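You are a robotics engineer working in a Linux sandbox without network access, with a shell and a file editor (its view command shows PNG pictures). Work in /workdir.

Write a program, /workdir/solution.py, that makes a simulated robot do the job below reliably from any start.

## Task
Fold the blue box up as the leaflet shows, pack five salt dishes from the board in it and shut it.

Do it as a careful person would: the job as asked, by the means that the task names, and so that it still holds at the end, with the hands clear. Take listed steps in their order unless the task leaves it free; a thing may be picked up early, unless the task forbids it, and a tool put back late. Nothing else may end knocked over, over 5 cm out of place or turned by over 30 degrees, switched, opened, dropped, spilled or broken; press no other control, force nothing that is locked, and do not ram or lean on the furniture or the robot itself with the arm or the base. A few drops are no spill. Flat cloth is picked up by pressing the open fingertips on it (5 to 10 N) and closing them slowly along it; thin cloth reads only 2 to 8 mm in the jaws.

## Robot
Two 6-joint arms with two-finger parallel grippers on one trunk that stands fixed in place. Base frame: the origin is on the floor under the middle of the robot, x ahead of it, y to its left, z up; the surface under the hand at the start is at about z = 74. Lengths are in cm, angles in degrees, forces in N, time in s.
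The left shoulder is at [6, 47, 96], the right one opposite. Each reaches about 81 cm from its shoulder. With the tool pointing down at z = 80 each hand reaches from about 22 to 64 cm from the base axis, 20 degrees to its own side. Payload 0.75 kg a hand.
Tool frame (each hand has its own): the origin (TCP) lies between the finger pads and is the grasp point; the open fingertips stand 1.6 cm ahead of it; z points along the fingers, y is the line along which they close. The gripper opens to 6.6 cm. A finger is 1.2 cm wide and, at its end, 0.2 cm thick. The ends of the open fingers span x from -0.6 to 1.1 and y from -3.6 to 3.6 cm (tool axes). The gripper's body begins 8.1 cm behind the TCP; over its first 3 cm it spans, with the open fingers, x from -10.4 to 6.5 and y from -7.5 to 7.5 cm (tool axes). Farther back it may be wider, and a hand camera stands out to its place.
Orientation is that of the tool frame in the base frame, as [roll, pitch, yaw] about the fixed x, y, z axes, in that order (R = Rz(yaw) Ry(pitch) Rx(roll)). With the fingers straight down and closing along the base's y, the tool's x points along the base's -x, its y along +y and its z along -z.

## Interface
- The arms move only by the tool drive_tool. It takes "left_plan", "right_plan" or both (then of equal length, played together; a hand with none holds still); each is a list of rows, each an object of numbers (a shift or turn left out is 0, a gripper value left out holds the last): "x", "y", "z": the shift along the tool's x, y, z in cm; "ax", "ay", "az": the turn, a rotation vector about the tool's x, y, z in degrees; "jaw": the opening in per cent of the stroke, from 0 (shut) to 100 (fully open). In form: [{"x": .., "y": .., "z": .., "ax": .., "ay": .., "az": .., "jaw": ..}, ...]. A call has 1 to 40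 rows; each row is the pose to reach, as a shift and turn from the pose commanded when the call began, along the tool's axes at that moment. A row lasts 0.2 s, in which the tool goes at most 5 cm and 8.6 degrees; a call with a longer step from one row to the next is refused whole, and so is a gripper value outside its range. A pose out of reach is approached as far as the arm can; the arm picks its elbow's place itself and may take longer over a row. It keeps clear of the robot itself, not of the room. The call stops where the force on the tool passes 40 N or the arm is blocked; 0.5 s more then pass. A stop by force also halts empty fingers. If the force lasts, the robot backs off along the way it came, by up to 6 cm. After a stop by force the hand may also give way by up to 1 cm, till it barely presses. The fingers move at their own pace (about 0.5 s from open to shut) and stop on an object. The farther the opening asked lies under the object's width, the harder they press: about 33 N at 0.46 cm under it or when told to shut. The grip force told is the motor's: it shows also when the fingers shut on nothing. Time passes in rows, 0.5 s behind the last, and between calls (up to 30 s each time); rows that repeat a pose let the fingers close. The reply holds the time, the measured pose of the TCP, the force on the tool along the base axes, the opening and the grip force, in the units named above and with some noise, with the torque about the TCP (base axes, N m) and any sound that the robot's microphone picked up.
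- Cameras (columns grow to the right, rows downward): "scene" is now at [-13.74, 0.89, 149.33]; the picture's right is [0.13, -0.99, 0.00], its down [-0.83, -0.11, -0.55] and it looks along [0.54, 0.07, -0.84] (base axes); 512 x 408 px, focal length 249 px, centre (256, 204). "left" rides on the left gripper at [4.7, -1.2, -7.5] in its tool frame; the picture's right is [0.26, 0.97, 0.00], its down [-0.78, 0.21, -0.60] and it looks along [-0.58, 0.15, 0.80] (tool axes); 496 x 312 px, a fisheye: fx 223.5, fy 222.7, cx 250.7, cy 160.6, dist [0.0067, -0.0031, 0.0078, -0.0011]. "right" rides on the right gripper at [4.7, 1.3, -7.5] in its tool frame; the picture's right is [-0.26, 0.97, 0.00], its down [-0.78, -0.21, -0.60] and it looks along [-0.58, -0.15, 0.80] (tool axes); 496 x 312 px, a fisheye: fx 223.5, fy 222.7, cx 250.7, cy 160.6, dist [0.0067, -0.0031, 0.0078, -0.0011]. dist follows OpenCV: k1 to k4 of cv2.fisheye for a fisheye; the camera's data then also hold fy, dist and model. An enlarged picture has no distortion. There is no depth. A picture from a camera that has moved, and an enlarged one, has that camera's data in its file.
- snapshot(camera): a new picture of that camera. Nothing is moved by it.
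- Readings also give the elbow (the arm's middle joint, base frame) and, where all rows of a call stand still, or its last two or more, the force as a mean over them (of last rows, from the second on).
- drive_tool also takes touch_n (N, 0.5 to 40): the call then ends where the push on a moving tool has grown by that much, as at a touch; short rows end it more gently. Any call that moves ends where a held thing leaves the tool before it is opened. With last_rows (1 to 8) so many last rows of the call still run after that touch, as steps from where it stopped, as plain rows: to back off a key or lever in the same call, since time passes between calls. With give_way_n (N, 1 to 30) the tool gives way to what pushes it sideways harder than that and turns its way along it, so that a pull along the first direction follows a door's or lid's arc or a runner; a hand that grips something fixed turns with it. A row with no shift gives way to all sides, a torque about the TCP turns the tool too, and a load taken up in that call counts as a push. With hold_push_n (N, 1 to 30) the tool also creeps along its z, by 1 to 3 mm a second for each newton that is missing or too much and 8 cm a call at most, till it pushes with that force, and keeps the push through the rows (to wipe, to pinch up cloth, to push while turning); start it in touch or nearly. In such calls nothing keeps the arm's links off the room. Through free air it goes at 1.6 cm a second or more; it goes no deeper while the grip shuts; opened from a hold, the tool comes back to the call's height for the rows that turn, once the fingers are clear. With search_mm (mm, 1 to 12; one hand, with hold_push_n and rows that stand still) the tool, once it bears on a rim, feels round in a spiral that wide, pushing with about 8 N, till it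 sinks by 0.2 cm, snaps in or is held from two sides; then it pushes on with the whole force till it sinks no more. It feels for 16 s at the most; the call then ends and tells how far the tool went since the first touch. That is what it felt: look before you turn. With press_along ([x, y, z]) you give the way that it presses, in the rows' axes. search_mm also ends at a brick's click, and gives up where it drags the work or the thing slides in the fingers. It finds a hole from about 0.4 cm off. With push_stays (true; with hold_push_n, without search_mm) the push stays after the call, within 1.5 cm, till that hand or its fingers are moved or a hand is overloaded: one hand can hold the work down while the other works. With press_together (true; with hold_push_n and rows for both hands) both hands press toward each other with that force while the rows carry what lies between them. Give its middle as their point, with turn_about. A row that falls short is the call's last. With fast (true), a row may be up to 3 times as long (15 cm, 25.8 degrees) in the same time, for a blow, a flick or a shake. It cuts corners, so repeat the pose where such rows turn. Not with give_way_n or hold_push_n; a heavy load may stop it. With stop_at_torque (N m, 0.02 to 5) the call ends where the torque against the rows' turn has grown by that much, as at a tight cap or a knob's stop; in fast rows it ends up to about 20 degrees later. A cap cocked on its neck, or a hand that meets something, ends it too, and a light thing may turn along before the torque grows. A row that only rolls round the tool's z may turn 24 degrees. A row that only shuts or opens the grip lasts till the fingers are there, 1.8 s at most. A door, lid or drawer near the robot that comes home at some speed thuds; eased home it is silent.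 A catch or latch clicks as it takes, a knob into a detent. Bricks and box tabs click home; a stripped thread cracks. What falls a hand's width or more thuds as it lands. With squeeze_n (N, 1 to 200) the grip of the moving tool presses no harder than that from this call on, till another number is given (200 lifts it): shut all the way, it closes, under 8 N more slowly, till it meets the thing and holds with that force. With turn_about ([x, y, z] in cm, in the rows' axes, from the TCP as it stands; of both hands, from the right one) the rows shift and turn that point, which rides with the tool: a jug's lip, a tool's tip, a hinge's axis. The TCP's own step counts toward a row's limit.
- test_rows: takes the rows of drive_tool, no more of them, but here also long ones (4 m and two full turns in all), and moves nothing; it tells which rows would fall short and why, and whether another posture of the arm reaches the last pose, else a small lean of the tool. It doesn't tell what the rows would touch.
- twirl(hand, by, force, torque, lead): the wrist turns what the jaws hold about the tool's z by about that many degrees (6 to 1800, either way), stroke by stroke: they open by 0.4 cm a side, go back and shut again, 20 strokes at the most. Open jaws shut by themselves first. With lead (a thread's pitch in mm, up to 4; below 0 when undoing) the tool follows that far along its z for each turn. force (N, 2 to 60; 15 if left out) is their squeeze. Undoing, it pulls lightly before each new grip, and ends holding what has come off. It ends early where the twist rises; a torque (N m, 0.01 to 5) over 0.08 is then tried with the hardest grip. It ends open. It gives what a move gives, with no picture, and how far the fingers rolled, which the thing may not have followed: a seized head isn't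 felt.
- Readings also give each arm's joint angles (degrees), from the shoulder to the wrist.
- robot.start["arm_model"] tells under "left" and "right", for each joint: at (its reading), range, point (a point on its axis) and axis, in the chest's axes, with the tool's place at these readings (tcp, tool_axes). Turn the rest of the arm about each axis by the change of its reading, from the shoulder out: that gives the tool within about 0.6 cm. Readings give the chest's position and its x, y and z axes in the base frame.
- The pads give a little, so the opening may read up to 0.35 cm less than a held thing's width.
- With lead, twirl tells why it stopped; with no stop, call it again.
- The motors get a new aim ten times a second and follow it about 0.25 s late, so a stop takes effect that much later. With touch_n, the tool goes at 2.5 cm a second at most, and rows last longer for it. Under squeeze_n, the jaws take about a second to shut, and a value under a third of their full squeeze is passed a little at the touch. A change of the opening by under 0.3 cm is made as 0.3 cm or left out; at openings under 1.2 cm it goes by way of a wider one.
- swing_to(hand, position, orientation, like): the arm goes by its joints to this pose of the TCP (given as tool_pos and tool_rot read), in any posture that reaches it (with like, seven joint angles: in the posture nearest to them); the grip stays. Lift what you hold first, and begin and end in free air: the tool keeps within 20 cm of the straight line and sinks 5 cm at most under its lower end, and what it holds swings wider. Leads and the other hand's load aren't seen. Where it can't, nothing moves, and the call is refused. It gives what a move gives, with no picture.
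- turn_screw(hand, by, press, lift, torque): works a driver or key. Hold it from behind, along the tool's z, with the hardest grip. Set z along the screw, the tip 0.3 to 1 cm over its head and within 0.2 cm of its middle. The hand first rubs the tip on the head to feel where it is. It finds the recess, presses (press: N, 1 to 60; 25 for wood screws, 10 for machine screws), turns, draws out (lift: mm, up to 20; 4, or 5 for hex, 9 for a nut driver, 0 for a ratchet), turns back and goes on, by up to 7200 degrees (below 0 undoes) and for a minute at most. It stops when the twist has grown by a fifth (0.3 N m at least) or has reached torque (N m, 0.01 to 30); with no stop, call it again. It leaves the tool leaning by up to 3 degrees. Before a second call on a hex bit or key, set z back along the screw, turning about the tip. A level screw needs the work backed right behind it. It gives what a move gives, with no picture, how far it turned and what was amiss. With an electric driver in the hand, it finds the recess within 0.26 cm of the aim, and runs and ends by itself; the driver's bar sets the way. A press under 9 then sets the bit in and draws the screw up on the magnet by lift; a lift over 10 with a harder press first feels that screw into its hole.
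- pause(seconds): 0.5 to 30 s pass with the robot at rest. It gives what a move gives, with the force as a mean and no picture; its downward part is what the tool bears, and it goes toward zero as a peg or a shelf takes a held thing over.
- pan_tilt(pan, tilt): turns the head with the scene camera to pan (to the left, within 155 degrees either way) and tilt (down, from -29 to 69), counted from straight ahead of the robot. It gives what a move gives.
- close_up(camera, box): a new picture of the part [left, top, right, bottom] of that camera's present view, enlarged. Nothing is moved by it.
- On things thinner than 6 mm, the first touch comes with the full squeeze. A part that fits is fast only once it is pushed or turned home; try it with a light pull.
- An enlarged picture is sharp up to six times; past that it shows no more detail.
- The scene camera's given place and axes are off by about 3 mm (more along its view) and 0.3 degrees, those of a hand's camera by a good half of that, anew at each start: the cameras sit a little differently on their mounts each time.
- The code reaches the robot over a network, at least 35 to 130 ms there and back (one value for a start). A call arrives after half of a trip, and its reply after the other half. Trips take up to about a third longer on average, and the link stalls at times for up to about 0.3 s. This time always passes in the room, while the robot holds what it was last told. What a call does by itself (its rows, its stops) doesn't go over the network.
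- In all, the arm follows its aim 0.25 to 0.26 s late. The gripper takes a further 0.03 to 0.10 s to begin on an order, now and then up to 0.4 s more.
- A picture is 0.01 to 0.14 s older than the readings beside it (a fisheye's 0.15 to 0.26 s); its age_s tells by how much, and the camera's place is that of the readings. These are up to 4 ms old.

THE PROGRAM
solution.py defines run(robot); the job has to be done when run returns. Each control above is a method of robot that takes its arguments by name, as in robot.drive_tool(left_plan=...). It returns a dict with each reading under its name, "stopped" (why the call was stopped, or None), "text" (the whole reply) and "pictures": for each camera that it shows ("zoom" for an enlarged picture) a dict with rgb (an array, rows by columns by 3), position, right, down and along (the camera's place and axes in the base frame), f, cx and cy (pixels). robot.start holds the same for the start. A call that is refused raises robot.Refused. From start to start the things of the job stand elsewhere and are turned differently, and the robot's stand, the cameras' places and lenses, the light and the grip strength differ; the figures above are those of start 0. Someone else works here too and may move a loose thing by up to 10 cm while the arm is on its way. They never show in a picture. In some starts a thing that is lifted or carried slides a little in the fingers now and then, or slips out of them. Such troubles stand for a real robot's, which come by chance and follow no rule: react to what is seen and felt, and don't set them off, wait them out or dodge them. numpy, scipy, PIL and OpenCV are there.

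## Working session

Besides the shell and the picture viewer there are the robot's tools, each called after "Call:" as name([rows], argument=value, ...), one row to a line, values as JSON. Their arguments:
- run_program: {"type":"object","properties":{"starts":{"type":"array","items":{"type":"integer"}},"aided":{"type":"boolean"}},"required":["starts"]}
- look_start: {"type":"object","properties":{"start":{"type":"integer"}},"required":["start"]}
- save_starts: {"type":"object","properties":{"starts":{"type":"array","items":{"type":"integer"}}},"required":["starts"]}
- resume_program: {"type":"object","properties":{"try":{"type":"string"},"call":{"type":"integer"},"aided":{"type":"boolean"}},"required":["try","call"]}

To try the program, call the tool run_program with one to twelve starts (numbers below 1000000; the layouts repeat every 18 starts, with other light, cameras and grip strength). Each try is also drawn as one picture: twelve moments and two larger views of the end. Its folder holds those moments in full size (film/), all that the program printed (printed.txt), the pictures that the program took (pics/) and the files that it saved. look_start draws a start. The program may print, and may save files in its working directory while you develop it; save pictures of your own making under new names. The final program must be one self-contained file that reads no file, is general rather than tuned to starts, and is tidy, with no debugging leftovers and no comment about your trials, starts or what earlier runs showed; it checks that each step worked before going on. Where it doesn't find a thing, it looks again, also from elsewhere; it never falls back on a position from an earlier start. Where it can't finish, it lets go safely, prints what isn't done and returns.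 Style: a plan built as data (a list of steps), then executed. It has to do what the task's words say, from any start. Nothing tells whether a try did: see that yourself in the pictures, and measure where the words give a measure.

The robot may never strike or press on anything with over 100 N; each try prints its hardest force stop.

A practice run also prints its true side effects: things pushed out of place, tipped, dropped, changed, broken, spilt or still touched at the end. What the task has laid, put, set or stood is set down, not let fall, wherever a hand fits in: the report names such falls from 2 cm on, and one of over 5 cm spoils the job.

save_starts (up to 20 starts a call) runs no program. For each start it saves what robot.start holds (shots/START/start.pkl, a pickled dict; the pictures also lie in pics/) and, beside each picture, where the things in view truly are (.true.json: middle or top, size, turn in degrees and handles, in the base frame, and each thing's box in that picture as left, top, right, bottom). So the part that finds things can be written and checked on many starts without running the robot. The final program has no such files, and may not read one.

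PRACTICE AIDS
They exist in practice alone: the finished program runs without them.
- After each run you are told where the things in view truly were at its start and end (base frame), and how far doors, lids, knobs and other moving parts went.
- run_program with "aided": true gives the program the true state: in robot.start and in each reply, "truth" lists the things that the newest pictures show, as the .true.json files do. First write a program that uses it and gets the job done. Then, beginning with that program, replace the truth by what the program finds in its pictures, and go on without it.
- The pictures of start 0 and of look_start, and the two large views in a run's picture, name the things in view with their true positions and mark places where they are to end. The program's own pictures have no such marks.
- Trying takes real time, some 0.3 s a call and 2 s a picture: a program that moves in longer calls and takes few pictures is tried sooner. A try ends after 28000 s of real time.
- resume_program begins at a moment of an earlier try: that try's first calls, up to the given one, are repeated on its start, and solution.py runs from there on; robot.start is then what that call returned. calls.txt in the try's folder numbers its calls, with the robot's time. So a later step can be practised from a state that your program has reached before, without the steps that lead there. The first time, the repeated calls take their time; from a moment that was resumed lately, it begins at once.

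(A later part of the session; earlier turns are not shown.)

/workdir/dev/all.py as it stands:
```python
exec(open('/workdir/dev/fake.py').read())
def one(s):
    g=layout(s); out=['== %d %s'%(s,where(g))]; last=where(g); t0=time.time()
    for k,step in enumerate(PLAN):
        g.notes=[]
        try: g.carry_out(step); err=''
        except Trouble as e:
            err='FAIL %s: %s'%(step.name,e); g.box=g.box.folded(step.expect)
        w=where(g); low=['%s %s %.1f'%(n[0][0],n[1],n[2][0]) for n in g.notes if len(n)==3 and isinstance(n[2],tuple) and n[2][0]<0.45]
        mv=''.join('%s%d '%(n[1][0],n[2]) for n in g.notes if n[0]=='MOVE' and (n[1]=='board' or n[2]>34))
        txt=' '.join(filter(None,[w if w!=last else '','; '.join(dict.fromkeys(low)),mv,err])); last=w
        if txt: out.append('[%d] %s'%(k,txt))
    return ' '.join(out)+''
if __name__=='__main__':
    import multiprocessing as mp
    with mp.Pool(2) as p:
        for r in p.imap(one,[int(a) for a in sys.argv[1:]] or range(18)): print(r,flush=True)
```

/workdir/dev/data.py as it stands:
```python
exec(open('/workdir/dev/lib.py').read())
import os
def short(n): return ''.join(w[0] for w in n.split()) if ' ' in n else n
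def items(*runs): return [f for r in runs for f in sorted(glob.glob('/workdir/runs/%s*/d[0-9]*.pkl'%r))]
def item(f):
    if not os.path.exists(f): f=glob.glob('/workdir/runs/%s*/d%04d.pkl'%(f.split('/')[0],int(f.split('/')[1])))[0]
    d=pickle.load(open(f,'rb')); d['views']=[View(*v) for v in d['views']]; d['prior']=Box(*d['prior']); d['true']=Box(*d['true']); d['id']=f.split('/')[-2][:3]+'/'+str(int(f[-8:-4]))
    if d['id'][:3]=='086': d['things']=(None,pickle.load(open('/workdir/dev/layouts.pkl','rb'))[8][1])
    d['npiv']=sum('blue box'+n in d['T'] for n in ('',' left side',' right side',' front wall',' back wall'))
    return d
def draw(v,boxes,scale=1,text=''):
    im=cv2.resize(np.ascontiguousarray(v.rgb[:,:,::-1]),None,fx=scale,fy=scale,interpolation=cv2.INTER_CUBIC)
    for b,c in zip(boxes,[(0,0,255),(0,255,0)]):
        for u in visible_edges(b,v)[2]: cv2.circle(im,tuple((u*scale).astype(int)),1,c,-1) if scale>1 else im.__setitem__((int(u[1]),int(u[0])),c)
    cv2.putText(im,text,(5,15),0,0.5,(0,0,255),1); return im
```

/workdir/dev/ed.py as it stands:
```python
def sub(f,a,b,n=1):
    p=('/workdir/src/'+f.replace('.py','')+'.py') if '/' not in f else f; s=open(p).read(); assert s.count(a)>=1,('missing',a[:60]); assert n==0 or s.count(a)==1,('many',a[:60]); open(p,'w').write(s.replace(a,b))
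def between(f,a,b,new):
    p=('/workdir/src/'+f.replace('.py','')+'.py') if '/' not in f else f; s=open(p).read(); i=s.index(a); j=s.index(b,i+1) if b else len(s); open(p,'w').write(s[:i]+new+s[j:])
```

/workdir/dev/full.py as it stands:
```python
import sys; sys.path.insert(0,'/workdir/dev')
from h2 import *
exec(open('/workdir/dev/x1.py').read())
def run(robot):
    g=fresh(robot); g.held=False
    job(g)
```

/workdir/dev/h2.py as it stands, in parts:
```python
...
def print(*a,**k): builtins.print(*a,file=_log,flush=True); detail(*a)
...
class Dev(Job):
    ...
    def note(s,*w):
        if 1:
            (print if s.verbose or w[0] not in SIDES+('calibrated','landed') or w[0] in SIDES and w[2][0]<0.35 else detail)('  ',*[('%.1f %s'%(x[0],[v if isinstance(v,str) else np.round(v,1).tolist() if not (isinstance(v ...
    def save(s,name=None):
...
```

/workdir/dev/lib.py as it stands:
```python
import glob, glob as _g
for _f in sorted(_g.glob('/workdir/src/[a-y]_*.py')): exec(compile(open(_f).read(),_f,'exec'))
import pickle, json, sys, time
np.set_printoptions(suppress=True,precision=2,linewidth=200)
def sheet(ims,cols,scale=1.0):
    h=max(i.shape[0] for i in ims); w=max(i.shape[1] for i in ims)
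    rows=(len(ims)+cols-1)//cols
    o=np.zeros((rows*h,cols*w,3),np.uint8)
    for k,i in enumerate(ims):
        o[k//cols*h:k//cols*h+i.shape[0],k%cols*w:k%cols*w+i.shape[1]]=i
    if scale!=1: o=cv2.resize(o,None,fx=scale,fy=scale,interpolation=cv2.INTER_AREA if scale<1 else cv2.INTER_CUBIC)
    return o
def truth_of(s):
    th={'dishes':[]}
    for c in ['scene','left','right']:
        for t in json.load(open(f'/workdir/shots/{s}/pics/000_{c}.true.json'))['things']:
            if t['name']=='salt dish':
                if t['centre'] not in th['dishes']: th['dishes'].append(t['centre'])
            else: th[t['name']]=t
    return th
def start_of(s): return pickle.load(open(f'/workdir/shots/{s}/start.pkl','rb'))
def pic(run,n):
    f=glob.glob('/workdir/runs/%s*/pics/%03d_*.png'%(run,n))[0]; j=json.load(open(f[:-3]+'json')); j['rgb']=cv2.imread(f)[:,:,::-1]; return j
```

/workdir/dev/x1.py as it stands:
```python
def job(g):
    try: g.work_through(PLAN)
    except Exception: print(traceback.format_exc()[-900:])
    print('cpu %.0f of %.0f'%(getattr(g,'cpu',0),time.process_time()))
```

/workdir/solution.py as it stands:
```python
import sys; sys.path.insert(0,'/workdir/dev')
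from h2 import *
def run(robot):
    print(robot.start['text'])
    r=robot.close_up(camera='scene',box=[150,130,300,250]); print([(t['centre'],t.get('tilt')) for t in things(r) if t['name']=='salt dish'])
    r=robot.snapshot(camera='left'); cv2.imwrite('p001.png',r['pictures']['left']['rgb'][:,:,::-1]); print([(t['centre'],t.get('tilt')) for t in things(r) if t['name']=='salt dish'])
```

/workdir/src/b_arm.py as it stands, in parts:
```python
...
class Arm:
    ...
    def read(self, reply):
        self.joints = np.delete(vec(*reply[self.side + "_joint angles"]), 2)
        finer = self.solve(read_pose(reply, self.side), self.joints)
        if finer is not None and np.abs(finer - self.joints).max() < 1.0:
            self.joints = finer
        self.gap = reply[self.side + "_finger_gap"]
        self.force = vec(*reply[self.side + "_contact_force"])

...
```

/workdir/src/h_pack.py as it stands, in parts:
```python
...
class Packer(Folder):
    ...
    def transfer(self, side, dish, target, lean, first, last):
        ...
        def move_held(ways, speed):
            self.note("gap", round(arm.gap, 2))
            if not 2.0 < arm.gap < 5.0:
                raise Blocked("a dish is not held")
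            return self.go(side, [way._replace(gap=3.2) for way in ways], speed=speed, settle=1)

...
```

Call:
resume_program(try="099_start26", call=566, aided=true)

```text
start 26: the program ran to its end; ended at 1227 s after 2 calls; force stops 2, the hardest at 40 N; side effects: none; picture: runs/101_start26/film.png
truly, at the start (base frame, cm): blue box middle [35.4, -13.8, 74.1], turned -86.0 degrees; salt dish middle [46.4, 22.6, 76.4], turned -100.0 degrees; blue box inside top [35.6, -13.8, 74.3], turned -86.0 degrees; salt dish middle [33.2, 17.3, 76.4], turned -100.0 degrees; salt dish middle [38.5, 24.0, 76.4], turned -100.0 degrees; salt dish middle [41.1, 15.8, 76.4], turned -100.0 degrees; salt dish middle [30.6, 25.5, 76.4], turned -100.0 degrees; blue box front wall middle [27.3, -14.4, 74.1], turned to -0.0 degrees (shut 90.0, open 0.0); blue box wall top middle [25.0, -14.6, 74.1], turned to -0.0 degrees (shut 90.0, open 0.0); blue box back wall middle [43.5, -13.1, 74.1], turned to -0.0 degrees (shut 90.0, open 0.0); board middle [37.8, 20.3, 74.6], turned -100.0 degrees; blue box left side middle [34.2, 1.3, 74.1], turned to 0.0 degrees (shut 90.0, open 0.0); blue box inner wall middle [22.8, -14.8, 74.1], turned to 0.0 degrees (shut 90.0, open 0.0); blue box left front ear middle [26.0, 0.6, 74.1], turned to 0.0 degrees (shut 90.0, open 0.0); blue box left back ear middle [42.3, 1.9, 74.1], turned to 0.0 degrees (shut 90.0, open 0.0); blue box lid middle [51.1, -12.5, 74.1], turned to -0.0 degrees (shut 90.0, open 0.0)
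truly, at the end (base frame, cm): blue box middle [35.3, -13.9, 74.1], turned -179.0 degrees; salt dish middle [43.1, -16.1, 75.5], turned 166.0 degrees; blue box inside top [35.3, -14.1, 74.3], turned -179.0 degrees; salt dish middle [35.6, -16.5, 75.5], turned -139.0 degrees; salt dish middle [27.3, -16.8, 75.5], turned 174.0 degrees; salt dish middle [39.3, -12.6, 75.5], turned -100.0 degrees; salt dish middle [32.4, 24.1, 76.4], turned -99.0 degrees; board middle [37.8, 20.3, 74.6], turned -100.0 degrees; blue box lid flap middle [35.5, -26.2, 88.1], turned to 67.3 degrees (shut 90.0, open 0.0); blue box lid middle [35.5, -25.3, 81.8], turned to 32.1 degrees (shut 90.0, open 0.0); orange t-shirt middle [56.4, 48.2, 77.2], its own corners (two of the hem, then the upper outer ends) [[55.9, 56.1, 74.1], [56.9, 48.9, 74.1], [46.6, 43.2, 74.1], [64.1, 53.7, 74.1]], the middle of its top edge [54.2, 39.8, 74.5], 21% lying open; blue box right lid wing middle [22.8, -24.2, 82.5], turned to 92.8 degrees (shut 90.0, open 0.0); blue box left lid wing middle [48.1, -23.8, 82.5], turned to 89.7 degrees (shut 90.0, open 0.0); blue box front wall middle [35.2, -7.8, 76.1], turned to 89.2 degrees (shut 90.0, open 0.0); blue box wall top middle [35.2, -8.1, 78.1], turned to 87.7 degrees (shut 90.0, open 0.0); blue box back wall middle [35.4, -21.7, 75.3], turned to 36.7 degrees (shut 90.0, open 0.0)
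truly, parts that move: blue box front wall turns from 90 (shut) to 0 (open) degrees: -0 at the start, -0 to 90.8 on the way, 89.2 at the end; blue box wall top turns from 90 (shut) to 0 (open) degrees: -0 at the start, -0 to 98.7 on the way, 87.7 at the end; blue box back wall turns from 90 (shut) to 0 (open) degrees: -0 at the start, -0.3 to 90.6 on the way, 36.7 at the end; blue box left side turns from 90 (shut) to 0 (open) degrees: 0 at the start, 0 to 154.5 on the way, 90.2 at the end; blue box inner wall turns from 90 (shut) to 0 (open) degrees: 0 at the start, 0 to 110.3 on the way, 91.3 at the end; blue box left front ear turns from 90 (shut) to 0 (open) degrees: 0 at the start, -59.5 to 146.5 on the way, 89.5 at the end; blue box left back ear turns from 90 (shut) to 0 (open) degrees: 0 at the start, -59.5 to 142.7 on the way, 85.2 at the end; blue box lid turns from 90 (shut) to 0 (open) degrees: -0 at the start, -0.5 to 68.3 on the way, 32.1 at the end
```

```bash
cd /workdir && grep -v "^right\|^chest\|^head\|joint" runs/101_start26/log.txt | cut -c1-250; python3 - <<'EOF'
exec(open('/workdir/dev/data.py').read())
for n in (560,568,574):
    d=item('/workdir/runs/099_start26/d%04d.pkl'%n); print(n,d['things'][2],[h[0][:3,3] for h in d['hands']][0])
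EOF
ls runs/099_start26/pics | grep left | tail -12 | tr '\n' ' '
```

```text
time_s: 1227.0
left_tool_pos: [38.78, 23.71, 78.08]
left_tool_rot: [178.8, 26.8, 166.9]
left_contact_force: [0.7, 1.8, -5.8]
left_wrist_torque: [-0.23, 0.07, -0.17]
left_finger_gap: 3.17
left_grip_force: 0.1
left_elbow: [18.41, 35.8, 121.6]
stops so far: 2, the hardest at 40 N
[([43.1, -16.1, 75.5], 0), ([35.6, -16.5, 75.5], 0), ([27.3, -16.8, 75.5], 0), ([39.3, -12.6, 75.5], 0), ([32.4, 24.1, 76.4], 0)]
[([43.1, -16.1, 75.5], 0), ([35.6, -16.5, 75.5], 0), ([27.3, -16.8, 75.5], 0), ([39.3, -12.6, 75.5], 0), ([32.4, 24.1, 76.4], 0)]
560 [array([38.38, 23.87, 75.34])] [36.91 24.18 82.72]
568 [array([38.38, 23.87, 75.34])] [37.81 24.02 86.3 ]
574 [array([32.31, 23.9 , 75.34])] [31.1  24.71 82.37]
552_left.json 552_left.png 569_left.json 569_left.png 619_left.json 619_left.png 633_left.json 633_left.png 678_left.json 678_left.png 712_left.json 712_left.png 
```

```bash
cd /workdir && cat > /tmp/e.py <<'EOF'
exec(open('/workdir/dev/ed.py').read())
sub('h_pack','if not 2.0 < arm.gap < 5.0:','if not 3.4 < arm.gap < 5.0:')
sub('/workdir/dev/h2.py',"w[0] not in SIDES+('calibrated','landed')","w[0] not in SIDES+('calibrated','landed','gap','lower')")
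EOF
python3 /tmp/e.py; export OMP_NUM_THREADS=1 OPENBLAS_NUM_THREADS=1; time python3 dev/all.py | sed 's/\[[0-9]*\] ([^)]*) *//g' | cut -c1-300
```

```text
== 0 (29.3 -13.0 -12) 
== 1 (31.0 -17.6 9) 
== 2 (36.1 -12.8 14) [18] r41 
== 3 (32.8 -27.5 19) [0] b8  [24] b8 
== 4 (42.7 -26.0 13) [0] b8  [24] b8 
== 5 (34.4 -12.7 21) 
== 6 (30.4 -13.4 -2) 
== 7 (38.5 -24.3 -15) [0] b3  [19] r41  [24] b3 
== 8 (35.4 -13.8 4) [18] r41 
== 9 (32.1 -18.4 -25) [0] b3  [19] r41  [24] b3 
== 10 (33.1 -27.0 -20) [0] b5  [10] l pin 0.4 [12] l holder 0.4 [24] b5 
== 11 (37.2 -20.8 -8) 
== 12 (34.4 -23.1 -29) [0] b3  [4] l overbend 0.2 [24] b3 
== 13 (32.9 -14.4 28) 
== 14 (39.1 -23.1 -7) [0] b4  [19] r41  [24] b4 
== 15 (37.0 -18.2 -15) 
== 16 (32.9 -14.2 -13) l pin 0.3 [19] r41 
== 17 (32.8 -13.0 -15) [18] l take 0.4 [19] l take 0.4 [20] l take 0.4
real	1m55.514s
user	3m45.154s
sys	0m0.193s
```

```bash
cd /workdir && cp dev/full.py solution.py && cat solution.py | tail -3
```

```text
def run(robot):
    g=fresh(robot); g.held=False
    job(g)
```

Call:
run_program(starts=[36,37,38,39,40,46,49,52,41,42,44,47], aided=true)

```text
start 36: the program ran to its end; ended at 1273 s after 602 calls; force stops 1, the hardest at 40 N; side effects: none; picture: runs/102_start36/film.png
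truly, at the start (base frame, cm): blue box middle [29.3, -13.0, 74.1], turned -102.0 degrees; salt dish middle [41.1, 11.5, 76.4], turned -103.0 degrees; blue box inside top [29.5, -13.1, 74.3], turned -102.0 degrees; salt dish middle [31.0, 21.6, 76.4], turned -103.0 degrees; salt dish middle [46.6, 18.1, 76.4], turned -103.0 degrees; salt dish middle [33.3, 13.3, 76.4], turned -103.0 degrees; salt dish middle [38.8, 19.8, 76.4], turned -103.0 degrees; blue box back wall middle [37.2, -14.7, 74.1], turned to -0.0 degrees (shut 90.0, open 0.0); blue box front wall middle [21.3, -11.4, 74.1], turned to -0.0 degrees (shut 90.0, open 0.0); blue box left side middle [32.3, 1.8, 74.1], turned to 0.0 degrees (shut 90.0, open 0.0); blue box lid middle [44.7, -16.2, 74.1], turned to -0.0 degrees (shut 90.0, open 0.0); blue box left back ear middle [40.2, 0.1, 74.1], turned to 0.0 degrees (shut 90.0, open 0.0); blue box wall top middle [19.1, -10.9, 74.1], turned to -0.0 degrees (shut 90.0, open 0.0); blue box inner wall middle [16.9, -10.5, 74.1], turned to -0.0 degrees (shut 90.0, open 0.0); orange t-shirt middle [56.4, 43.2, 77.2], its own corners (two of the hem, then the upper outer ends) [[55.9, 51.1, 74.1], [56.8, 43.9, 74.1], [46.6, 38.3, 74.1], [64.1, 48.7, 74.1]], the middle of its top edge [54.2, 34.8, 74.5], 21% lying open; blue box left lid wing middle [47.8, -2.5, 74.1], turned to 0.0 degrees (shut 90.0, open 0.0)
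truly, at the end (base frame, cm): blue box middle [35.3, -12.8, 74.1], turned -179.0 degrees; blue box inside top [35.4, -13.0, 74.3], turned -179.0 degrees; orange t-shirt middle [56.4, 43.2, 77.2], its own corners (two of the hem, then the upper outer ends) [[55.9, 51.1, 74.1], [56.8, 43.9, 74.1], [46.6, 38.3, 74.1], [64.1, 48.7, 74.1]], the middle of its top edge [54.2, 34.8, 74.5], 21% lying open; blue box back wall middle [35.5, -19.1, 76.1], turned to 86.9 degrees (shut 90.0, open 0.0); board middle [38.0, 16.1, 74.6], turned -103.0 degrees; blue box lid middle [35.4, -13.5, 77.8], turned to 95.2 degrees (shut 90.0, open 0.0); blue box right lid wing middle [22.7, -13.6, 76.4], turned to 91.3 degrees (shut 90.0, open 0.0); blue box left side middle [48.5, -12.5, 76.1], turned to 89.5 degrees (shut 90.0, open 0.0); blue box right side middle [22.2, -13.1, 76.1], turned to 90.1 degrees (shut 90.0, open 0.0); blue box lid flap middle [35.2, -7.8, 76.1], turned to 84.1 degrees (shut 90.0, open 0.0); blue box wall top middle [35.2, -7.0, 78.1], turned to 87.0 degrees (shut 90.0, open 0.0); blue box inner wall middle [35.2, -7.4, 76.2], turned to 92.0 degrees (shut 90.0, open 0.0); blue box front wall middle [35.2, -6.6, 76.1], turned to 89.2 degrees (shut 90.0, open 0.0)
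truly, parts that move: blue box back wall turns from 90 (shut) to 0 (open) degrees: -0 at the start, -0.4 to 90.6 on the way, 86.9 at the end; blue box front wall turns from 90 (shut) to 0 (open) degrees: -0 at the start, -0 to 90.8 on the way, 89.2 at the end; blue box left side turns from 90 (shut) to 0 (open) degrees: 0 at the start, -0.1 to 146.8 on the way, 89.5 at the end; blue box lid turns from 90 (shut) to 0 (open) degrees: -0 at the start, -0.1 to 95.2 on the way, 95.2 at the end; blue box left back ear turns from 90 (shut) to 0 (open) degrees: 0 at the start, -29.7 to 143.6 on the way, 89.2 at the end; blue box wall top turns from 90 (shut) to 0 (open) degrees: -0 at the start, -0.1 to 98.3 on the way, 87 at the end; blue box inner wall turns from 90 (shut) to 0 (open) degrees: -0 at the start, -0.1 to 110.4 on the way, 92 at the end; blue box left lid wing turns from 90 (shut) to 0 (open) degrees: 0 at the start, 0 to 150.2 on the way, 88.8 at the end

start 37: the program ran to its end; ended at 1207 s after 545 calls; force stops 1, the hardest at 40 N; side effects: none; picture: runs/102_start37/film.png
truly, at the start (base frame, cm): blue box middle [31.0, -17.6, 74.1], turned -81.0 degrees; salt dish middle [49.5, 17.0, 76.4], turned -90.0 degrees; blue box inside top [31.2, -17.5, 74.3], turned -81.0 degrees; salt dish middle [37.5, 9.4, 76.4], turned -90.0 degrees; salt dish middle [45.5, 9.4, 76.4], turned -90.0 degrees; salt dish middle [41.5, 17.0, 76.4], turned -90.0 degrees; salt dish middle [33.5, 17.0, 76.4], turned -90.0 degrees; blue box left side middle [28.7, -2.6, 74.1], turned to 0.0 degrees (shut 90.0, open 0.0); blue box left front ear middle [20.6, -3.9, 74.1], turned to 0.0 degrees (shut 90.0, open 0.0); blue box left back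 ear middle [36.7, -1.4, 74.1], turned to 0.0 degrees (shut 90.0, open 0.0); blue box front wall middle [23.0, -18.8, 74.1], turned to -0.0 degrees (shut 90.0, open 0.0); board middle [41.5, 13.2, 74.6], turned -90.0 degrees; blue box wall top middle [20.7, -19.2, 74.1], turned to -0.0 degrees (shut 90.0, open 0.0); blue box back wall middle [39.0, -16.3, 74.1], turned to -0.0 degrees (shut 90.0, open 0.0); blue box inner wall middle [18.5, -19.5, 74.1], turned to 0.0 degrees (shut 90.0, open 0.0); blue box left lid wing middle [44.7, -1.2, 74.1], turned to 0.0 degrees (shut 90.0, open 0.0)
truly, at the end (base frame, cm): blue box inside top [35.5, -15.4, 74.3], turned -179.0 degrees; orange t-shirt middle [56.4, 43.2, 77.2], its own corners (two of the hem, then the upper outer ends) [[55.9, 51.1, 74.1], [56.8, 43.9, 74.1], [46.6, 38.3, 74.1], [64.1, 48.7, 74.1]], the middle of its top edge [54.2, 34.8, 74.5], 21% lying open; blue box back wall middle [35.6, -21.5, 76.1], turned to 86.9 degrees (shut 90.0, open 0.0); blue box lid middle [35.5, -15.9, 77.8], turned to 95.8 degrees (shut 90.0, open 0.0); blue box right lid wing middle [22.7, -15.9, 76.3], turned to 88.9 degrees (shut 90.0, open 0.0); blue box right side middle [22.4, -15.4, 76.1], turned to 91.8 degrees (shut 90.0, open 0.0); board middle [41.5, 13.4, 74.6], turned -90.0 degrees; blue box left side middle [48.6, -15.0, 76.1], turned to 90.6 degrees (shut 90.0, open 0.0); blue box wall top middle [35.4, -9.3, 78.1], turned to 86.9 degrees (shut 90.0, open 0.0); blue box lid flap middle [35.4, -10.2, 76.0], turned to 83.6 degrees (shut 90.0, open 0.0); blue box inner wall middle [35.4, -9.7, 76.2], turned to 92.0 degrees (shut 90.0, open 0.0); blue box front wall middle [35.4, -9.0, 76.1], turned to 89.2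 degrees (shut 90.0, open 0.0)
truly, parts that move: blue box left side turns from 90 (shut) to 0 (open) degrees: 0 at the start, -0.1 to 159.9 on the way, 90.6 at the end; blue box left front ear turns from 90 (shut) to 0 (open) degrees: 0 at the start, -76.8 to 140.2 on the way, 89.5 at the end; blue box left back ear turns from 90 (shut) to 0 (open) degrees: 0 at the start, -76.7 to 147.2 on the way, 89.3 at the end; blue box front wall turns from 90 (shut) to 0 (open) degrees: -0 at the start, -0 to 90.7 on the way, 89.2 at the end; blue box wall top turns from 90 (shut) to 0 (open) degrees: -0 at the start, -0 to 98.6 on the way, 86.9 at the end; blue box back wall turns from 90 (shut) to 0 (open) degrees: -0 at the start, -0.4 to 90.6 on the way, 86.9 at the end; blue box inner wall turns from 90 (shut) to 0 (open) degrees: 0 at the start, 0 to 111.2 on the way, 92 at the end; blue box left lid wing turns from 90 (shut) to 0 (open) degrees: 0 at the start, -1.4 to 149.4 on the way, 87.9 at the end

start 38: the program ran to its end; ended at 1276 s after 590 calls; force stops 4, the hardest at 40 N; side effects: none; picture: runs/102_start38/film.png
truly, at the start (base frame, cm): blue box middle [36.0, -12.8, 74.1], turned -76.0 degrees; salt dish middle [43.6, 13.5, 76.4], turned -92.0 degrees; blue box inside top [36.2, -12.7, 74.3], turned -76.0 degrees; salt dish middle [39.9, 21.2, 76.4], turned -92.0 degrees; salt dish middle [47.9, 20.9, 76.4], turned -92.0 degrees; salt dish middle [55.9, 20.6, 76.4], turned -92.0 degrees; salt dish middle [51.6, 13.2, 76.4], turned -92.0 degrees; board middle [47.8, 17.1, 74.6], turned -92.0 degrees; blue box left front ear middle [24.4, -0.2, 74.1], turned to 0.0 degrees (shut 90.0, open 0.0); blue box left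 side middle [32.4, 1.9, 74.1], turned to 0.0 degrees (shut 90.0, open 0.0); blue box front wall middle [28.2, -14.8, 74.1], turned to -0.0 degrees (shut 90.0, open 0.0); blue box wall top middle [25.9, -15.3, 74.1], turned to -0.0 degrees (shut 90.0, open 0.0); blue box inner wall middle [23.8, -15.9, 74.1], turned to 0.0 degrees (shut 90.0, open 0.0); blue box left back ear middle [40.2, 3.8, 74.1], turned to 0.0 degrees (shut 90.0, open 0.0); blue box left lid wing middle [48.1, 4.8, 74.1], turned to 0.0 degrees (shut 90.0, open 0.0); blue box back wall middle [43.9, -10.8, 74.1], turned to -0.0 degrees (shut 90.0, open 0.0)
truly, at the end (base frame, cm): blue box middle [36.0, -12.9, 74.1], turned -176.0 degrees; blue box inside top [36.0, -13.1, 74.3], turned -176.0 degrees; orange t-shirt middle [61.4, 48.2, 77.2], its own corners (two of the hem, then the upper outer ends) [[60.9, 56.1, 74.1], [61.9, 48.9, 74.1], [51.6, 43.2, 74.1], [69.1, 53.7, 74.1]], the middle of its top edge [59.2, 39.8, 74.5], 21% lying open; blue box back wall middle [36.5, -19.1, 76.1], turned to 86.8 degrees (shut 90.0, open 0.0); blue box lid middle [36.0, -13.6, 77.9], turned to 94.5 degrees (shut 90.0, open 0.0); board middle [47.8, 17.1, 74.6], turned -92.0 degrees; blue box right lid wing middle [23.3, -14.4, 76.5], turned to 88.1 degrees (shut 90.0, open 0.0); blue box right side middle [22.9, -13.9, 76.1], turned to 90.3 degrees (shut 90.0, open 0.0); blue box left side middle [49.1, -11.9, 76.1], turned to 90.2 degrees (shut 90.0, open 0.0); blue box lid flap middle [35.6, -7.9, 76.3], turned to 84.8 degrees (shut 90.0, open 0.0); blue box wall top middle [35.5, -7.0, 78.0], turned to 91.3 degrees (shut 90.0, open 0.0); blue box inner wall middle [35.6, -7.4, 76.1], turned to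 87.7 degrees (shut 90.0, open 0.0); blue box front wall middle [35.5, -6.7, 76.1], turned to 89.2 degrees (shut 90.0, open 0.0); blue box right front ear middle [24.8, -7.9, 76.1], turned to 89.5 degrees (shut 90.0, open 0.0)
truly, parts that move: blue box left front ear turns from 90 (shut) to 0 (open) degrees: 0 at the start, -53.1 to 144.7 on the way, 89.5 at the end; blue box left side turns from 90 (shut) to 0 (open) degrees: 0 at the start, -0.1 to 152.6 on the way, 90.2 at the end; blue box front wall turns from 90 (shut) to 0 (open) degrees: -0 at the start, -0 to 90.7 on the way, 89.2 at the end; blue box wall top turns from 90 (shut) to 0 (open) degrees: -0 at the start, -0 to 98.4 on the way, 91.3 at the end; blue box inner wall turns from 90 (shut) to 0 (open) degrees: 0 at the start, 0 to 110.3 on the way, 87.7 at the end; blue box left back ear turns from 90 (shut) to 0 (open) degrees: 0 at the start, -53.1 to 146.7 on the way, 89.3 at the end; blue box left lid wing turns from 90 (shut) to 0 (open) degrees: 0 at the start, 0 to 149.2 on the way, 87.7 at the end; blue box back wall turns from 90 (shut) to 0 (open) degrees: -0 at the start, -0.5 to 90.7 on the way, 86.8 at the end

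start 39: the program ran to its end; ended at 1342 s after 628 calls; force stops 1, the hardest at 40 N; side effects: none; picture: runs/102_start39/film.png
truly, at the start (base frame, cm): blue box middle [32.8, -27.5, 74.1], turned -71.0 degrees; salt dish middle [31.7, 6.1, 76.4], turned 66.0 degrees; blue box inside top [32.9, -27.4, 74.3], turned -71.0 degrees; salt dish middle [45.8, 8.2, 76.4], turned 66.0 degrees; salt dish middle [46.4, -0.4, 76.4], turned 66.0 degrees; salt dish middle [38.4, 11.4, 76.4], turned 66.0 degrees; salt dish middle [39.1, 2.8, 76.4], turned 66.0 degrees; board middle [40.6, 6.3, 74.6], turned 66.0 degrees; blue box back wall middle [40.5, -24.9, 74.1], turned to -0.0 degrees (shut 90.0, open 0.0); blue box lid middle [47.7, -22.5, 74.1], turned to -0.0 degrees (shut 90.0, open 0.0); blue box front wall middle [25.1, -30.1, 74.1], turned to -0.0 degrees (shut 90.0, open 0.0); blue box left lid wing middle [43.4, -9.0, 74.1], turned to 0.0 degrees (shut 90.0, open 0.0); blue box left back ear middle [35.6, -10.6, 74.1], turned to 0.0 degrees (shut 90.0, open 0.0); blue box left side middle [27.9, -13.2, 74.1], turned to 0.0 degrees (shut 90.0, open 0.0); blue box right back ear middle [45.2, -39.2, 74.1], turned to 0.0 degrees (shut 90.0, open 0.0); blue box wall top middle [22.9, -30.8, 74.1], turned to -0.0 degrees (shut 90.0, open 0.0)
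truly, at the end (base frame, cm): blue box middle [35.8, -14.8, 74.1], turned -177.0 degrees; blue box inside top [35.9, -15.0, 74.3], turned -177.0 degrees; orange t-shirt middle [56.4, 33.2, 77.2], its own corners (two of the hem, then the upper outer ends) [[55.9, 41.1, 74.1], [56.9, 33.9, 74.1], [46.6, 28.2, 74.1], [64.1, 38.7, 74.1]], the middle of its top edge [54.2, 24.8, 74.5], 21% lying open; blue box back wall middle [36.2, -21.1, 76.1], turned to 86.9 degrees (shut 90.0, open 0.0); blue box lid middle [35.9, -15.5, 77.8], turned to 95.5 degrees (shut 90.0, open 0.0); blue box right lid wing middle [23.2, -16.0, 76.4], turned to 92.0 degrees (shut 90.0, open 0.0); blue box right side middle [22.8, -15.5, 76.1], turned to 91.8 degrees (shut 90.0, open 0.0); blue box left side middle [49.0, -14.2, 76.1], turned to 90.5 degrees (shut 90.0, open 0.0); blue box lid flap middle [35.6, -9.8, 76.0], turned to 83.8 degrees (shut 90.0, open 0.0); blue box wall top middle [35.6, -9.0, 78.1], turned to 90.0 degrees (shut 90.0, open 0.0); blue box inner wall middle [35.6, -9.4, 76.2], turned to 89.0 degrees (shut 90.0, open 0.0); blue box front wall middle [35.5, -8.7, 76.1], turned to 89.2 degrees (shut 90.0, open 0.0); blue box right front ear middle [24.9, -9.5, 76.0], turned to 89.5 degrees (shut 90.0, open 0.0)
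truly, parts that move: blue box back wall turns from 90 (shut) to 0 (open) degrees: -0 at the start, -0.4 to 90.6 on the way, 86.9 at the end; blue box lid turns from 90 (shut) to 0 (open) degrees: -0 at the start, -0.1 to 95.6 on the way, 95.5 at the end; blue box front wall turns from 90 (shut) to 0 (open) degrees: -0 at the start, -0 to 90.7 on the way, 89.2 at the end; blue box left lid wing turns from 90 (shut) to 0 (open) degrees: 0 at the start, 0 to 148 on the way, 87.6 at the end; blue box left back ear turns from 90 (shut) to 0 (open) degrees: 0 at the start, -75 to 144 on the way, 89.3 at the end; blue box left side turns from 90 (shut) to 0 (open) degrees: 0 at the start, -0.1 to 159.4 on the way, 90.5 at the end; blue box right back ear turns from 90 (shut) to 0 (open) degrees: 0 at the start, -78.9 to 147 on the way, 89.4 at the end; blue box wall top turns from 90 (shut) to 0 (open) degrees: -0 at the start, -0 to 98.8 on the way, 90 at the end

start 40: the program ran to its end; ended at 1246 s after 568 calls; force stops 2, the hardest at 40 N; side effects: none; picture: runs/102_start40/film.png
truly, at the start (base frame, cm): blue box middle [42.7, -26.0, 74.1], turned -77.0 degrees; salt dish middle [62.4, 6.3, 76.4], turned -91.0 degrees; blue box inside top [42.9, -25.9, 74.3], turned -77.0 degrees; salt dish middle [46.4, 6.6, 76.4], turned -91.0 degrees; salt dish middle [58.2, -1.2, 76.4], turned -91.0 degrees; salt dish middle [54.4, 6.4, 76.4], turned -91.0 degrees; salt dish middle [50.2, -1.1, 76.4], turned -91.0 degrees; board middle [54.3, 2.6, 74.6], turned -91.0 degrees; blue box left back ear middle [47.2, -9.5, 74.1], turned to 0.0 degrees (shut 90.0, open 0.0); blue box left front ear middle [31.4, -13.1, 74.1], turned to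 0.0 degrees (shut 90.0, open 0.0); blue box left side middle [39.4, -11.2, 74.1], turned to 0.0 degrees (shut 90.0, open 0.0); blue box wall top middle [32.6, -28.3, 74.1], turned to -0.0 degrees (shut 90.0, open 0.0); blue box front wall middle [34.8, -27.8, 74.1], turned to -0.0 degrees (shut 90.0, open 0.0); blue box inner wall middle [30.4, -28.8, 74.1], turned to 0.0 degrees (shut 90.0, open 0.0); blue box left lid wing middle [55.2, -8.7, 74.1], turned to 0.0 degrees (shut 90.0, open 0.0); orange t-shirt middle [66.4, 33.2, 77.2], its own corners (two of the hem, then the upper outer ends) [[65.9, 41.1, 74.1], [66.9, 33.9, 74.1], [56.6, 28.2, 74.1], [74.1, 38.7, 74.1]], the middle of its top edge [64.2, 24.8, 74.5], 21% lying open
truly, at the end (base frame, cm): blue box middle [36.3, -12.8, 74.1], turned -177.0 degrees; blue box inside top [36.3, -13.0, 74.3], turned -177.0 degrees; blue box back wall middle [36.6, -19.0, 76.1], turned to 87.0 degrees (shut 90.0, open 0.0); orange t-shirt middle [66.4, 33.2, 77.2], its own corners (two of the hem, then the upper outer ends) [[65.9, 41.1, 74.1], [66.9, 33.9, 74.1], [56.6, 28.2, 74.1], [74.1, 38.7, 74.1]], the middle of its top edge [64.2, 24.8, 74.5], 21% lying open; blue box lid middle [36.3, -13.5, 77.7], turned to 96.3 degrees (shut 90.0, open 0.0); blue box right lid wing middle [23.7, -13.9, 76.3], turned to 90.6 degrees (shut 90.0, open 0.0); blue box right side middle [23.2, -13.4, 76.1], turned to 91.4 degrees (shut 90.0, open 0.0); blue box left lid wing middle [49.0, -12.8, 76.3], turned to 89.6 degrees (shut 90.0, open 0.0); blue box left side middle [49.4, -12.2, 76.1], turned to 90.0 degrees (shut 90.0, open 0.0); blue box wall top middle [36.1, -6.9, 78.1], turned to 86.6 degrees (shut 90.0, open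 0.0); blue box lid flap middle [36.1, -7.8, 75.9], turned to 83.0 degrees (shut 90.0, open 0.0); blue box inner wall middle [36.1, -7.3, 76.2], turned to 92.3 degrees (shut 90.0, open 0.0); blue box front wall middle [36.0, -6.6, 76.1], turned to 89.2 degrees (shut 90.0, open 0.0)
truly, parts that move: blue box left back ear turns from 90 (shut) to 0 (open) degrees: 0 at the start, -53.8 to 148.7 on the way, 89.3 at the end; blue box left front ear turns from 90 (shut) to 0 (open) degrees: 0 at the start, -53.9 to 145.1 on the way, 89.5 at the end; blue box left side turns from 90 (shut) to 0 (open) degrees: 0 at the start, -0.1 to 152.9 on the way, 90 at the end; blue box wall top turns from 90 (shut) to 0 (open) degrees: -0 at the start, -0 to 98.7 on the way, 86.6 at the end; blue box front wall turns from 90 (shut) to 0 (open) degrees: -0 at the start, -0 to 90.7 on the way, 89.2 at the end; blue box inner wall turns from 90 (shut) to 0 (open) degrees: 0 at the start, 0 to 109.9 on the way, 92.3 at the end; blue box left lid wing turns from 90 (shut) to 0 (open) degrees: 0 at the start, 0 to 151.7 on the way, 89.6 at the end; blue box right front ear turns from 90 (shut) to 0 (open) degrees: 0 at the start, -78.6 to 147.3 on the way, 89.5 at the end

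start 46: the program ran to its end; ended at 981 s after 451 calls; force stops 5, the hardest at 40 N; side effects: none; picture: runs/102_start46/film.png
truly, at the start (base frame, cm): blue box middle [33.1, -27.0, 74.1], turned -110.0 degrees; salt dish middle [38.9, 6.9, 76.4], turned -3.0 degrees; blue box inside top [33.2, -27.1, 74.3], turned -110.0 degrees; salt dish middle [38.5, -1.1, 76.4], turned -3.0 degrees; salt dish middle [46.7, 10.5, 76.4], turned -3.0 degrees; salt dish middle [39.3, 14.9, 76.4], turned -3.0 degrees; salt dish middle [46.3, 2.5, 76.4], turned -3.0 degrees; blue box left side middle [38.2, -12.8, 74.1], turned to 0.0 degrees (shut 90.0, open 0.0); blue box left back ear middle [45.7, -15.5, 74.1], turned to 0.0 degrees (shut 90.0, open 0.0); blue box back wall middle [40.7, -29.8, 74.1], turned to -0.0 degrees (shut 90.0, open 0.0); blue box left front ear middle [30.4, -10.0, 74.1], turned to 0.0 degrees (shut 90.0, open 0.0); blue box front wall middle [25.4, -24.3, 74.1], turned to -0.0 degrees (shut 90.0, open 0.0); blue box wall top middle [23.3, -23.5, 74.1], turned to -0.0 degrees (shut 90.0, open 0.0); blue box left lid wing middle [52.9, -19.1, 74.1], turned to 0.0 degrees (shut 90.0, open 0.0); blue box inner wall middle [21.2, -22.7, 74.1], turned to 0.0 degrees (shut 90.0, open 0.0); blue box lid middle [47.9, -32.3, 74.1], turned to -0.0 degrees (shut 90.0, open 0.0)
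truly, at the end (base frame, cm): blue box middle [34.2, -19.8, 74.2], turned -91.0 degrees; salt dish middle [39.2, 8.1, 76.4], turned 0.0 degrees; blue box inside top [34.4, -19.8, 74.3], turned -91.0 degrees; salt dish middle [39.1, 0.2, 76.4], turned 0.0 degrees; salt dish middle [46.7, 12.0, 76.4], turned -1.0 degrees; salt dish middle [39.2, 16.1, 76.4], turned 0.0 degrees; salt dish middle [46.6, 4.1, 76.4], turned -1.0 degrees; blue box right side middle [34.0, -32.8, 76.1], turned to 91.8 degrees (shut 90.0, open 0.0); blue box right back ear middle [39.9, -30.7, 76.0], turned to 89.0 degrees (shut 90.0, open 0.0); blue box right front ear middle [28.1, -30.3, 76.0], turned to 87.8 degrees (shut 90.0, open 0.0); blue box right lid wing middle [49.9, -34.2, 74.2], turned to 0.4 degrees (shut 90.0, open 0.0); orange t-shirt middle [56.4, 33.2, 77.2], its own corners (two of the hem, then the upper outer ends) [[55.9, 41.1, 74.1], [56.9, 33.9, 74.1], [46.6, 28.2, 74.1], [64.1, 38.7, 74.1]], the middle of its top edge [54.2, 24.8, 74.5], 21% lying open; blue box inner wall middle [24.5, -19.6, 79.2], turned to 0.3 degrees (shut 90.0, open 0.0); blue box back wall middle [42.4, -19.9, 74.2], turned to -0.1 degrees (shut 90.0, open 0.0); blue box wall top middle [25.0, -19.6, 77.1], turned to 35.3 degrees (shut 90.0, open 0.0); blue box front wall middle [26.6, -19.6, 75.4], turned to 41.2 degrees (shut 90.0, open 0.0)
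truly, parts that move: blue box left side turns from 90 (shut) to 0 (open) degrees: 0 at the start, -0.1 to 159.3 on the way, 91.4 at the end; blue box left back ear turns from 90 (shut) to 0 (open) degrees: 0 at the start, -74.8 to 143.7 on the way, 85.1 at the end; blue box back wall turns from 90 (shut) to 0 (open) degrees: -0 at the start, -0.6 to 11 on the way, -0.1 at the end; blue box left front ear turns from 90 (shut) to 0 (open) degrees: 0 at the start, -74.9 to 148.3 on the way, 88.1 at the end; blue box front wall turns from 90 (shut) to 0 (open) degrees: -0 at the start, -0.1 to 90.6 on the way, 41.2 at the end; blue box wall top turns from 90 (shut) to 0 (open) degrees: -0 at the start, -11.2 to 71.6 on the way, 35.3 at the end; blue box left lid wing turns from 90 (shut) to 0 (open) degrees: 0 at the start, 0 to 13.3 on the way, 0.1 at the end; blue box inner wall turns from 90 (shut) to 0 (open) degrees: 0 at the start, -16.7 to 7.9 on the way, 0.3 at the end

start 49: the program ran to its end; ended at 1309 s after 611 calls; force stops 0; side effects: none; picture: runs/102_start49/film.png
truly, at the start (base frame, cm): blue box middle [32.9, -14.4, 74.1], turned -62.0 degrees; salt dish middle [43.1, 25.3, 76.4], turned -86.0 degrees; blue box inside top [33.1, -14.3, 74.3], turned -62.0 degrees; salt dish middle [51.1, 25.9, 76.4], turned -86.0 degrees; salt dish middle [39.7, 17.5, 76.4], turned -86.0 degrees; salt dish middle [47.6, 18.0, 76.4], turned -86.0 degrees; salt dish middle [35.2, 24.8, 76.4], turned -86.0 degrees; board middle [43.4, 21.6, 74.6], turned -86.0 degrees; blue box left lid wing middle [40.4, 5.6, 74.1], turned to 0.0 degrees (shut 90.0, open 0.0); blue box left back ear middle [32.9, 2.7, 74.1], turned to 0.0 degrees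 (shut 90.0, open 0.0); blue box left side middle [25.8, -1.1, 74.1], turned to 0.0 degrees (shut 90.0, open 0.0); blue box left front ear middle [18.5, -5.0, 74.1], turned to 0.0 degrees (shut 90.0, open 0.0); blue box front wall middle [25.7, -18.2, 74.1], turned to -0.0 degrees (shut 90.0, open 0.0); blue box back wall middle [40.1, -10.6, 74.1], turned to -0.0 degrees (shut 90.0, open 0.0); blue box wall top middle [23.7, -19.3, 74.1], turned to -0.0 degrees (shut 90.0, open 0.0); blue box inner wall middle [21.8, -20.4, 74.1], turned to 0.0 degrees (shut 90.0, open 0.0)
truly, at the end (base frame, cm): blue box middle [35.6, -14.9, 74.1], turned -179.0 degrees; blue box inside top [35.6, -15.1, 74.3], turned -179.0 degrees; orange t-shirt middle [56.4, 48.2, 77.2], its own corners (two of the hem, then the upper outer ends) [[55.9, 56.1, 74.1], [56.9, 48.9, 74.1], [46.6, 43.2, 74.1], [64.1, 53.7, 74.1]], the middle of its top edge [54.2, 39.8, 74.5], 21% lying open; blue box back wall middle [35.7, -21.2, 76.1], turned to 86.8 degrees (shut 90.0, open 0.0); board middle [43.4, 21.6, 74.6], turned -86.0 degrees; blue box lid middle [35.6, -15.6, 78.0], turned to 94.2 degrees (shut 90.0, open 0.0); blue box right lid wing middle [22.9, -15.6, 76.5], turned to 89.7 degrees (shut 90.0, open 0.0); blue box right side middle [22.4, -15.1, 76.1], turned to 90.1 degrees (shut 90.0, open 0.0); blue box left side middle [48.7, -14.7, 76.1], turned to 89.5 degrees (shut 90.0, open 0.0); blue box lid flap middle [35.5, -9.9, 76.3], turned to 85.1 degrees (shut 90.0, open 0.0); blue box wall top middle [35.5, -9.0, 78.1], turned to 87.1 degrees (shut 90.0, open 0.0); blue box inner wall middle [35.5, -9.4, 76.2], turned to 91.9 degrees (shut 90.0, open 0.0); blue box front wall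 middle [35.5, -8.7, 76.1], turned to 89.2 degrees (shut 90.0, open 0.0); blue box right front ear middle [24.7, -9.2, 76.1], turned to 89.5 degrees (shut 90.0, open 0.0)
truly, parts that move: blue box left lid wing turns from 90 (shut) to 0 (open) degrees: 0 at the start, 0 to 149.2 on the way, 88.5 at the end; blue box left back ear turns from 90 (shut) to 0 (open) degrees: 0 at the start, -77.8 to 148.6 on the way, 89.2 at the end; blue box left side turns from 90 (shut) to 0 (open) degrees: 0 at the start, -0.1 to 160.2 on the way, 89.5 at the end; blue box left front ear turns from 90 (shut) to 0 (open) degrees: 0 at the start, -77.8 to 143.8 on the way, 89.5 at the end; blue box front wall turns from 90 (shut) to 0 (open) degrees: -0 at the start, -0 to 90.7 on the way, 89.2 at the end; blue box back wall turns from 90 (shut) to 0 (open) degrees: -0 at the start, -0.3 to 90.7 on the way, 86.8 at the end; blue box wall top turns from 90 (shut) to 0 (open) degrees: -0 at the start, -11.3 to 97.1 on the way, 87.1 at the end; blue box inner wall turns from 90 (shut) to 0 (open) degrees: 0 at the start, -19.8 to 109.8 on the way, 91.9 at the end

start 52: the program ran to its end; ended at 1013 s after 481 calls; force stops 8, the hardest at 56 N; side effects: none; picture: runs/102_start52/film.png
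truly, at the start (base frame, cm): blue box middle [32.9, -14.2, 74.1], turned -103.0 degrees; salt dish middle [33.7, 20.9, 76.4], turned -93.0 degrees; blue box inside top [33.1, -14.3, 74.3], turned -103.0 degrees; salt dish middle [41.7, 20.5, 76.4], turned -93.0 degrees; salt dish middle [45.3, 12.7, 76.4], turned -93.0 degrees; salt dish middle [37.3, 13.1, 76.4], turned -93.0 degrees; salt dish middle [49.7, 20.0, 76.4], turned -93.0 degrees; blue box left side middle [36.3, 0.5, 74.1], turned to 0.0 degrees (shut 90.0, open 0.0); blue box back wall middle [40.9, -16.0, 74.1], turned to -0.0 degrees (shut 90.0, open 0.0); blue box front wall middle [25.0, -12.4, 74.1], turned to -0.0 degrees (shut 90.0, open 0.0); blue box wall top middle [22.8, -11.9, 74.1], turned to -0.0 degrees (shut 90.0, open 0.0); blue box left back ear middle [44.1, -1.3, 74.1], turned to 0.0 degrees (shut 90.0, open 0.0); blue box left front ear middle [28.2, 2.3, 74.1], turned to 0.0 degrees (shut 90.0, open 0.0); blue box inner wall middle [20.6, -11.4, 74.1], turned to 0.0 degrees (shut 90.0, open 0.0); board middle [41.5, 16.7, 74.6], turned -93.0 degrees; blue box lid middle [48.3, -17.7, 74.1], turned to -0.0 degrees (shut 90.0, open 0.0)
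truly, at the end (base frame, cm): blue box middle [32.5, -11.1, 74.1], turned -92.0 degrees; salt dish middle [33.7, 20.9, 76.4], turned -93.0 degrees; blue box inside top [32.7, -11.1, 74.3], turned -92.0 degrees; salt dish middle [41.7, 20.5, 76.4], turned -93.0 degrees; salt dish middle [45.3, 12.7, 76.4], turned -93.0 degrees; salt dish middle [37.3, 13.1, 76.4], turned -93.0 degrees; salt dish middle [49.7, 20.0, 76.4], turned -93.0 degrees; orange t-shirt middle [56.4, 48.2, 77.2], its own corners (two of the hem, then the upper outer ends) [[55.9, 56.1, 74.1], [56.9, 48.9, 74.1], [46.6, 43.2, 74.1], [64.1, 53.7, 74.1]], the middle of its top edge [54.2, 39.8, 74.5], 21% lying open; blue box right side middle [32.1, -24.2, 76.1], turned to 92.3 degrees (shut 90.0, open 0.0); blue box right back ear middle [38.1, -22.2, 76.0], turned to 88.6 degrees (shut 90.0, open 0.0); blue box right lid wing middle [48.1, -25.7, 74.2], turned to 0.3 degrees (shut 90.0, open 0.0); blue box right front ear middle [26.3, -21.6, 76.0], turned to 88.7 degrees (shut 90.0, open 0.0); board middle [41.5, 16.7, 74.6], turned -93.0 degrees; blue box inner wall middle [25.9, -10.9, 78.7], turned to 45.5 degrees (shut 90.0, open 0.0); blue box back wall middle [40.7, -11.4, 74.1], turned to 0.0 degrees (shut 90.0, open 0.0); blue box wall top middle [24.1, -10.9, 77.6], turned to 55.9 degrees (shut 90.0, open 0.0)
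truly, parts that move: blue box left side turns from 90 (shut) to 0 (open) degrees: 0 at the start, -0.1 to 160.3 on the way, 92.3 at the end; blue box back wall turns from 90 (shut) to 0 (open) degrees: -0 at the start, -0.6 to 10 on the way, 0 at the end; blue box front wall turns from 90 (shut) to 0 (open) degrees: -0 at the start, -0 to 90.8 on the way, 52.4 at the end; blue box wall top turns from 90 (shut) to 0 (open) degrees: -0 at the start, -0 to 98.6 on the way, 55.9 at the end; blue box left back ear turns from 90 (shut) to 0 (open) degrees: 0 at the start, -78 to 146.1 on the way, 85.2 at the end; blue box left front ear turns from 90 (shut) to 0 (open) degrees: 0 at the start, -78.1 to 146.3 on the way, 88.3 at the end; blue box inner wall turns from 90 (shut) to 0 (open) degrees: 0 at the start, 0 to 80.4 on the way, 45.5 at the end; blue box lid turns from 90 (shut) to 0 (open) degrees: -0 at the start, -0.1 to 0.3 on the way, 0 at the end

start 41: the program ran to its end; ended at 1090 s after 531 calls; force stops 6, the hardest at 44 N; side effects: none; picture: runs/102_start41/film.png
truly, at the start (base frame, cm): blue box middle [34.4, -12.7, 74.1], turned -69.0 degrees; salt dish middle [37.8, 14.0, 76.4], turned -90.0 degrees; blue box inside top [34.6, -12.6, 74.3], turned -69.0 degrees; salt dish middle [41.8, 21.5, 76.4], turned -90.0 degrees; salt dish middle [49.8, 21.5, 76.4], turned -90.0 degrees; salt dish middle [45.8, 13.9, 76.4], turned -90.0 degrees; salt dish middle [33.8, 21.6, 76.4], turned -90.0 degrees; board middle [41.8, 17.7, 74.6], turned -90.0 degrees; blue box back wall middle [42.0, -9.7, 74.1], turned to -0.0 degrees (shut 90.0, open 0.0); blue box front wall middle [26.9, -15.7, 74.1], turned to -0.0 degrees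 (shut 90.0, open 0.0); blue box left side middle [28.9, 1.4, 74.1], turned to 0.0 degrees (shut 90.0, open 0.0); blue box wall top middle [24.7, -16.5, 74.1], turned to -0.0 degrees (shut 90.0, open 0.0); blue box left back ear middle [36.4, 4.3, 74.1], turned to 0.0 degrees (shut 90.0, open 0.0); blue box inner wall middle [22.7, -17.3, 74.1], turned to 0.0 degrees (shut 90.0, open 0.0); blue box lid middle [49.1, -7.0, 74.1], turned to -0.0 degrees (shut 90.0, open 0.0); blue box left front ear middle [21.2, -1.7, 74.1], turned to 0.0 degrees (shut 90.0, open 0.0)
truly, at the end (base frame, cm): blue box middle [32.1, -13.9, 74.1], turned -92.0 degrees; salt dish middle [37.8, 14.0, 76.4], turned -90.0 degrees; blue box inside top [32.3, -13.9, 74.3], turned -92.0 degrees; salt dish middle [41.8, 21.5, 76.4], turned -90.0 degrees; salt dish middle [49.8, 21.5, 76.4], turned -90.0 degrees; salt dish middle [45.8, 13.9, 76.4], turned -90.0 degrees; salt dish middle [33.8, 21.6, 76.4], turned -90.0 degrees; blue box right side middle [31.6, -27.0, 76.1], turned to 92.2 degrees (shut 90.0, open 0.0); orange t-shirt middle [56.4, 48.2, 77.2], its own corners (two of the hem, then the upper outer ends) [[55.9, 56.1, 74.1], [56.9, 48.9, 74.1], [46.6, 43.2, 74.1], [64.1, 53.7, 74.1]], the middle of its top edge [54.2, 39.8, 74.5], 21% lying open; blue box right back ear middle [37.6, -25.0, 76.0], turned to 88.8 degrees (shut 90.0, open 0.0); blue box right lid wing middle [47.5, -28.7, 74.2], turned to 0.4 degrees (shut 90.0, open 0.0); blue box right front ear middle [25.8, -24.4, 76.0], turned to 88.7 degrees (shut 90.0, open 0.0); board middle [41.8, 17.7, 74.6], turned -90.0 degrees; blue box inner wall middle [25.5, -13.7, 78.8], turned to 43.6 degrees (shut 90.0, open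 0.0); blue box back wall middle [40.2, -14.2, 74.2], turned to 0.0 degrees (shut 90.0, open 0.0); blue box wall top middle [23.7, -13.6, 77.6], turned to 55.6 degrees (shut 90.0, open 0.0)
truly, parts that move: blue box back wall turns from 90 (shut) to 0 (open) degrees: -0 at the start, -0.3 to 11.2 on the way, 0 at the end; blue box front wall turns from 90 (shut) to 0 (open) degrees: -0 at the start, -0 to 90.8 on the way, 52.3 at the end; blue box left side turns from 90 (shut) to 0 (open) degrees: 0 at the start, -0.1 to 157.6 on the way, 92.1 at the end; blue box wall top turns from 90 (shut) to 0 (open) degrees: -0 at the start, -0 to 98.6 on the way, 55.6 at the end; blue box left back ear turns from 90 (shut) to 0 (open) degrees: 0 at the start, -69.2 to 144.6 on the way, 84.4 at the end; blue box inner wall turns from 90 (shut) to 0 (open) degrees: 0 at the start, 0 to 78.2 on the way, 43.6 at the end; blue box lid turns from 90 (shut) to 0 (open) degrees: -0 at the start, -0.1 to 2.7 on the way, -0 at the end; blue box left front ear turns from 90 (shut) to 0 (open) degrees: 0 at the start, -69.3 to 147.3 on the way, 88.3 at the end

start 42: the program ran to its end; ended at 1243 s after 565 calls; force stops 1, the hardest at 40 N; side effects: none; picture: runs/102_start42/film.png
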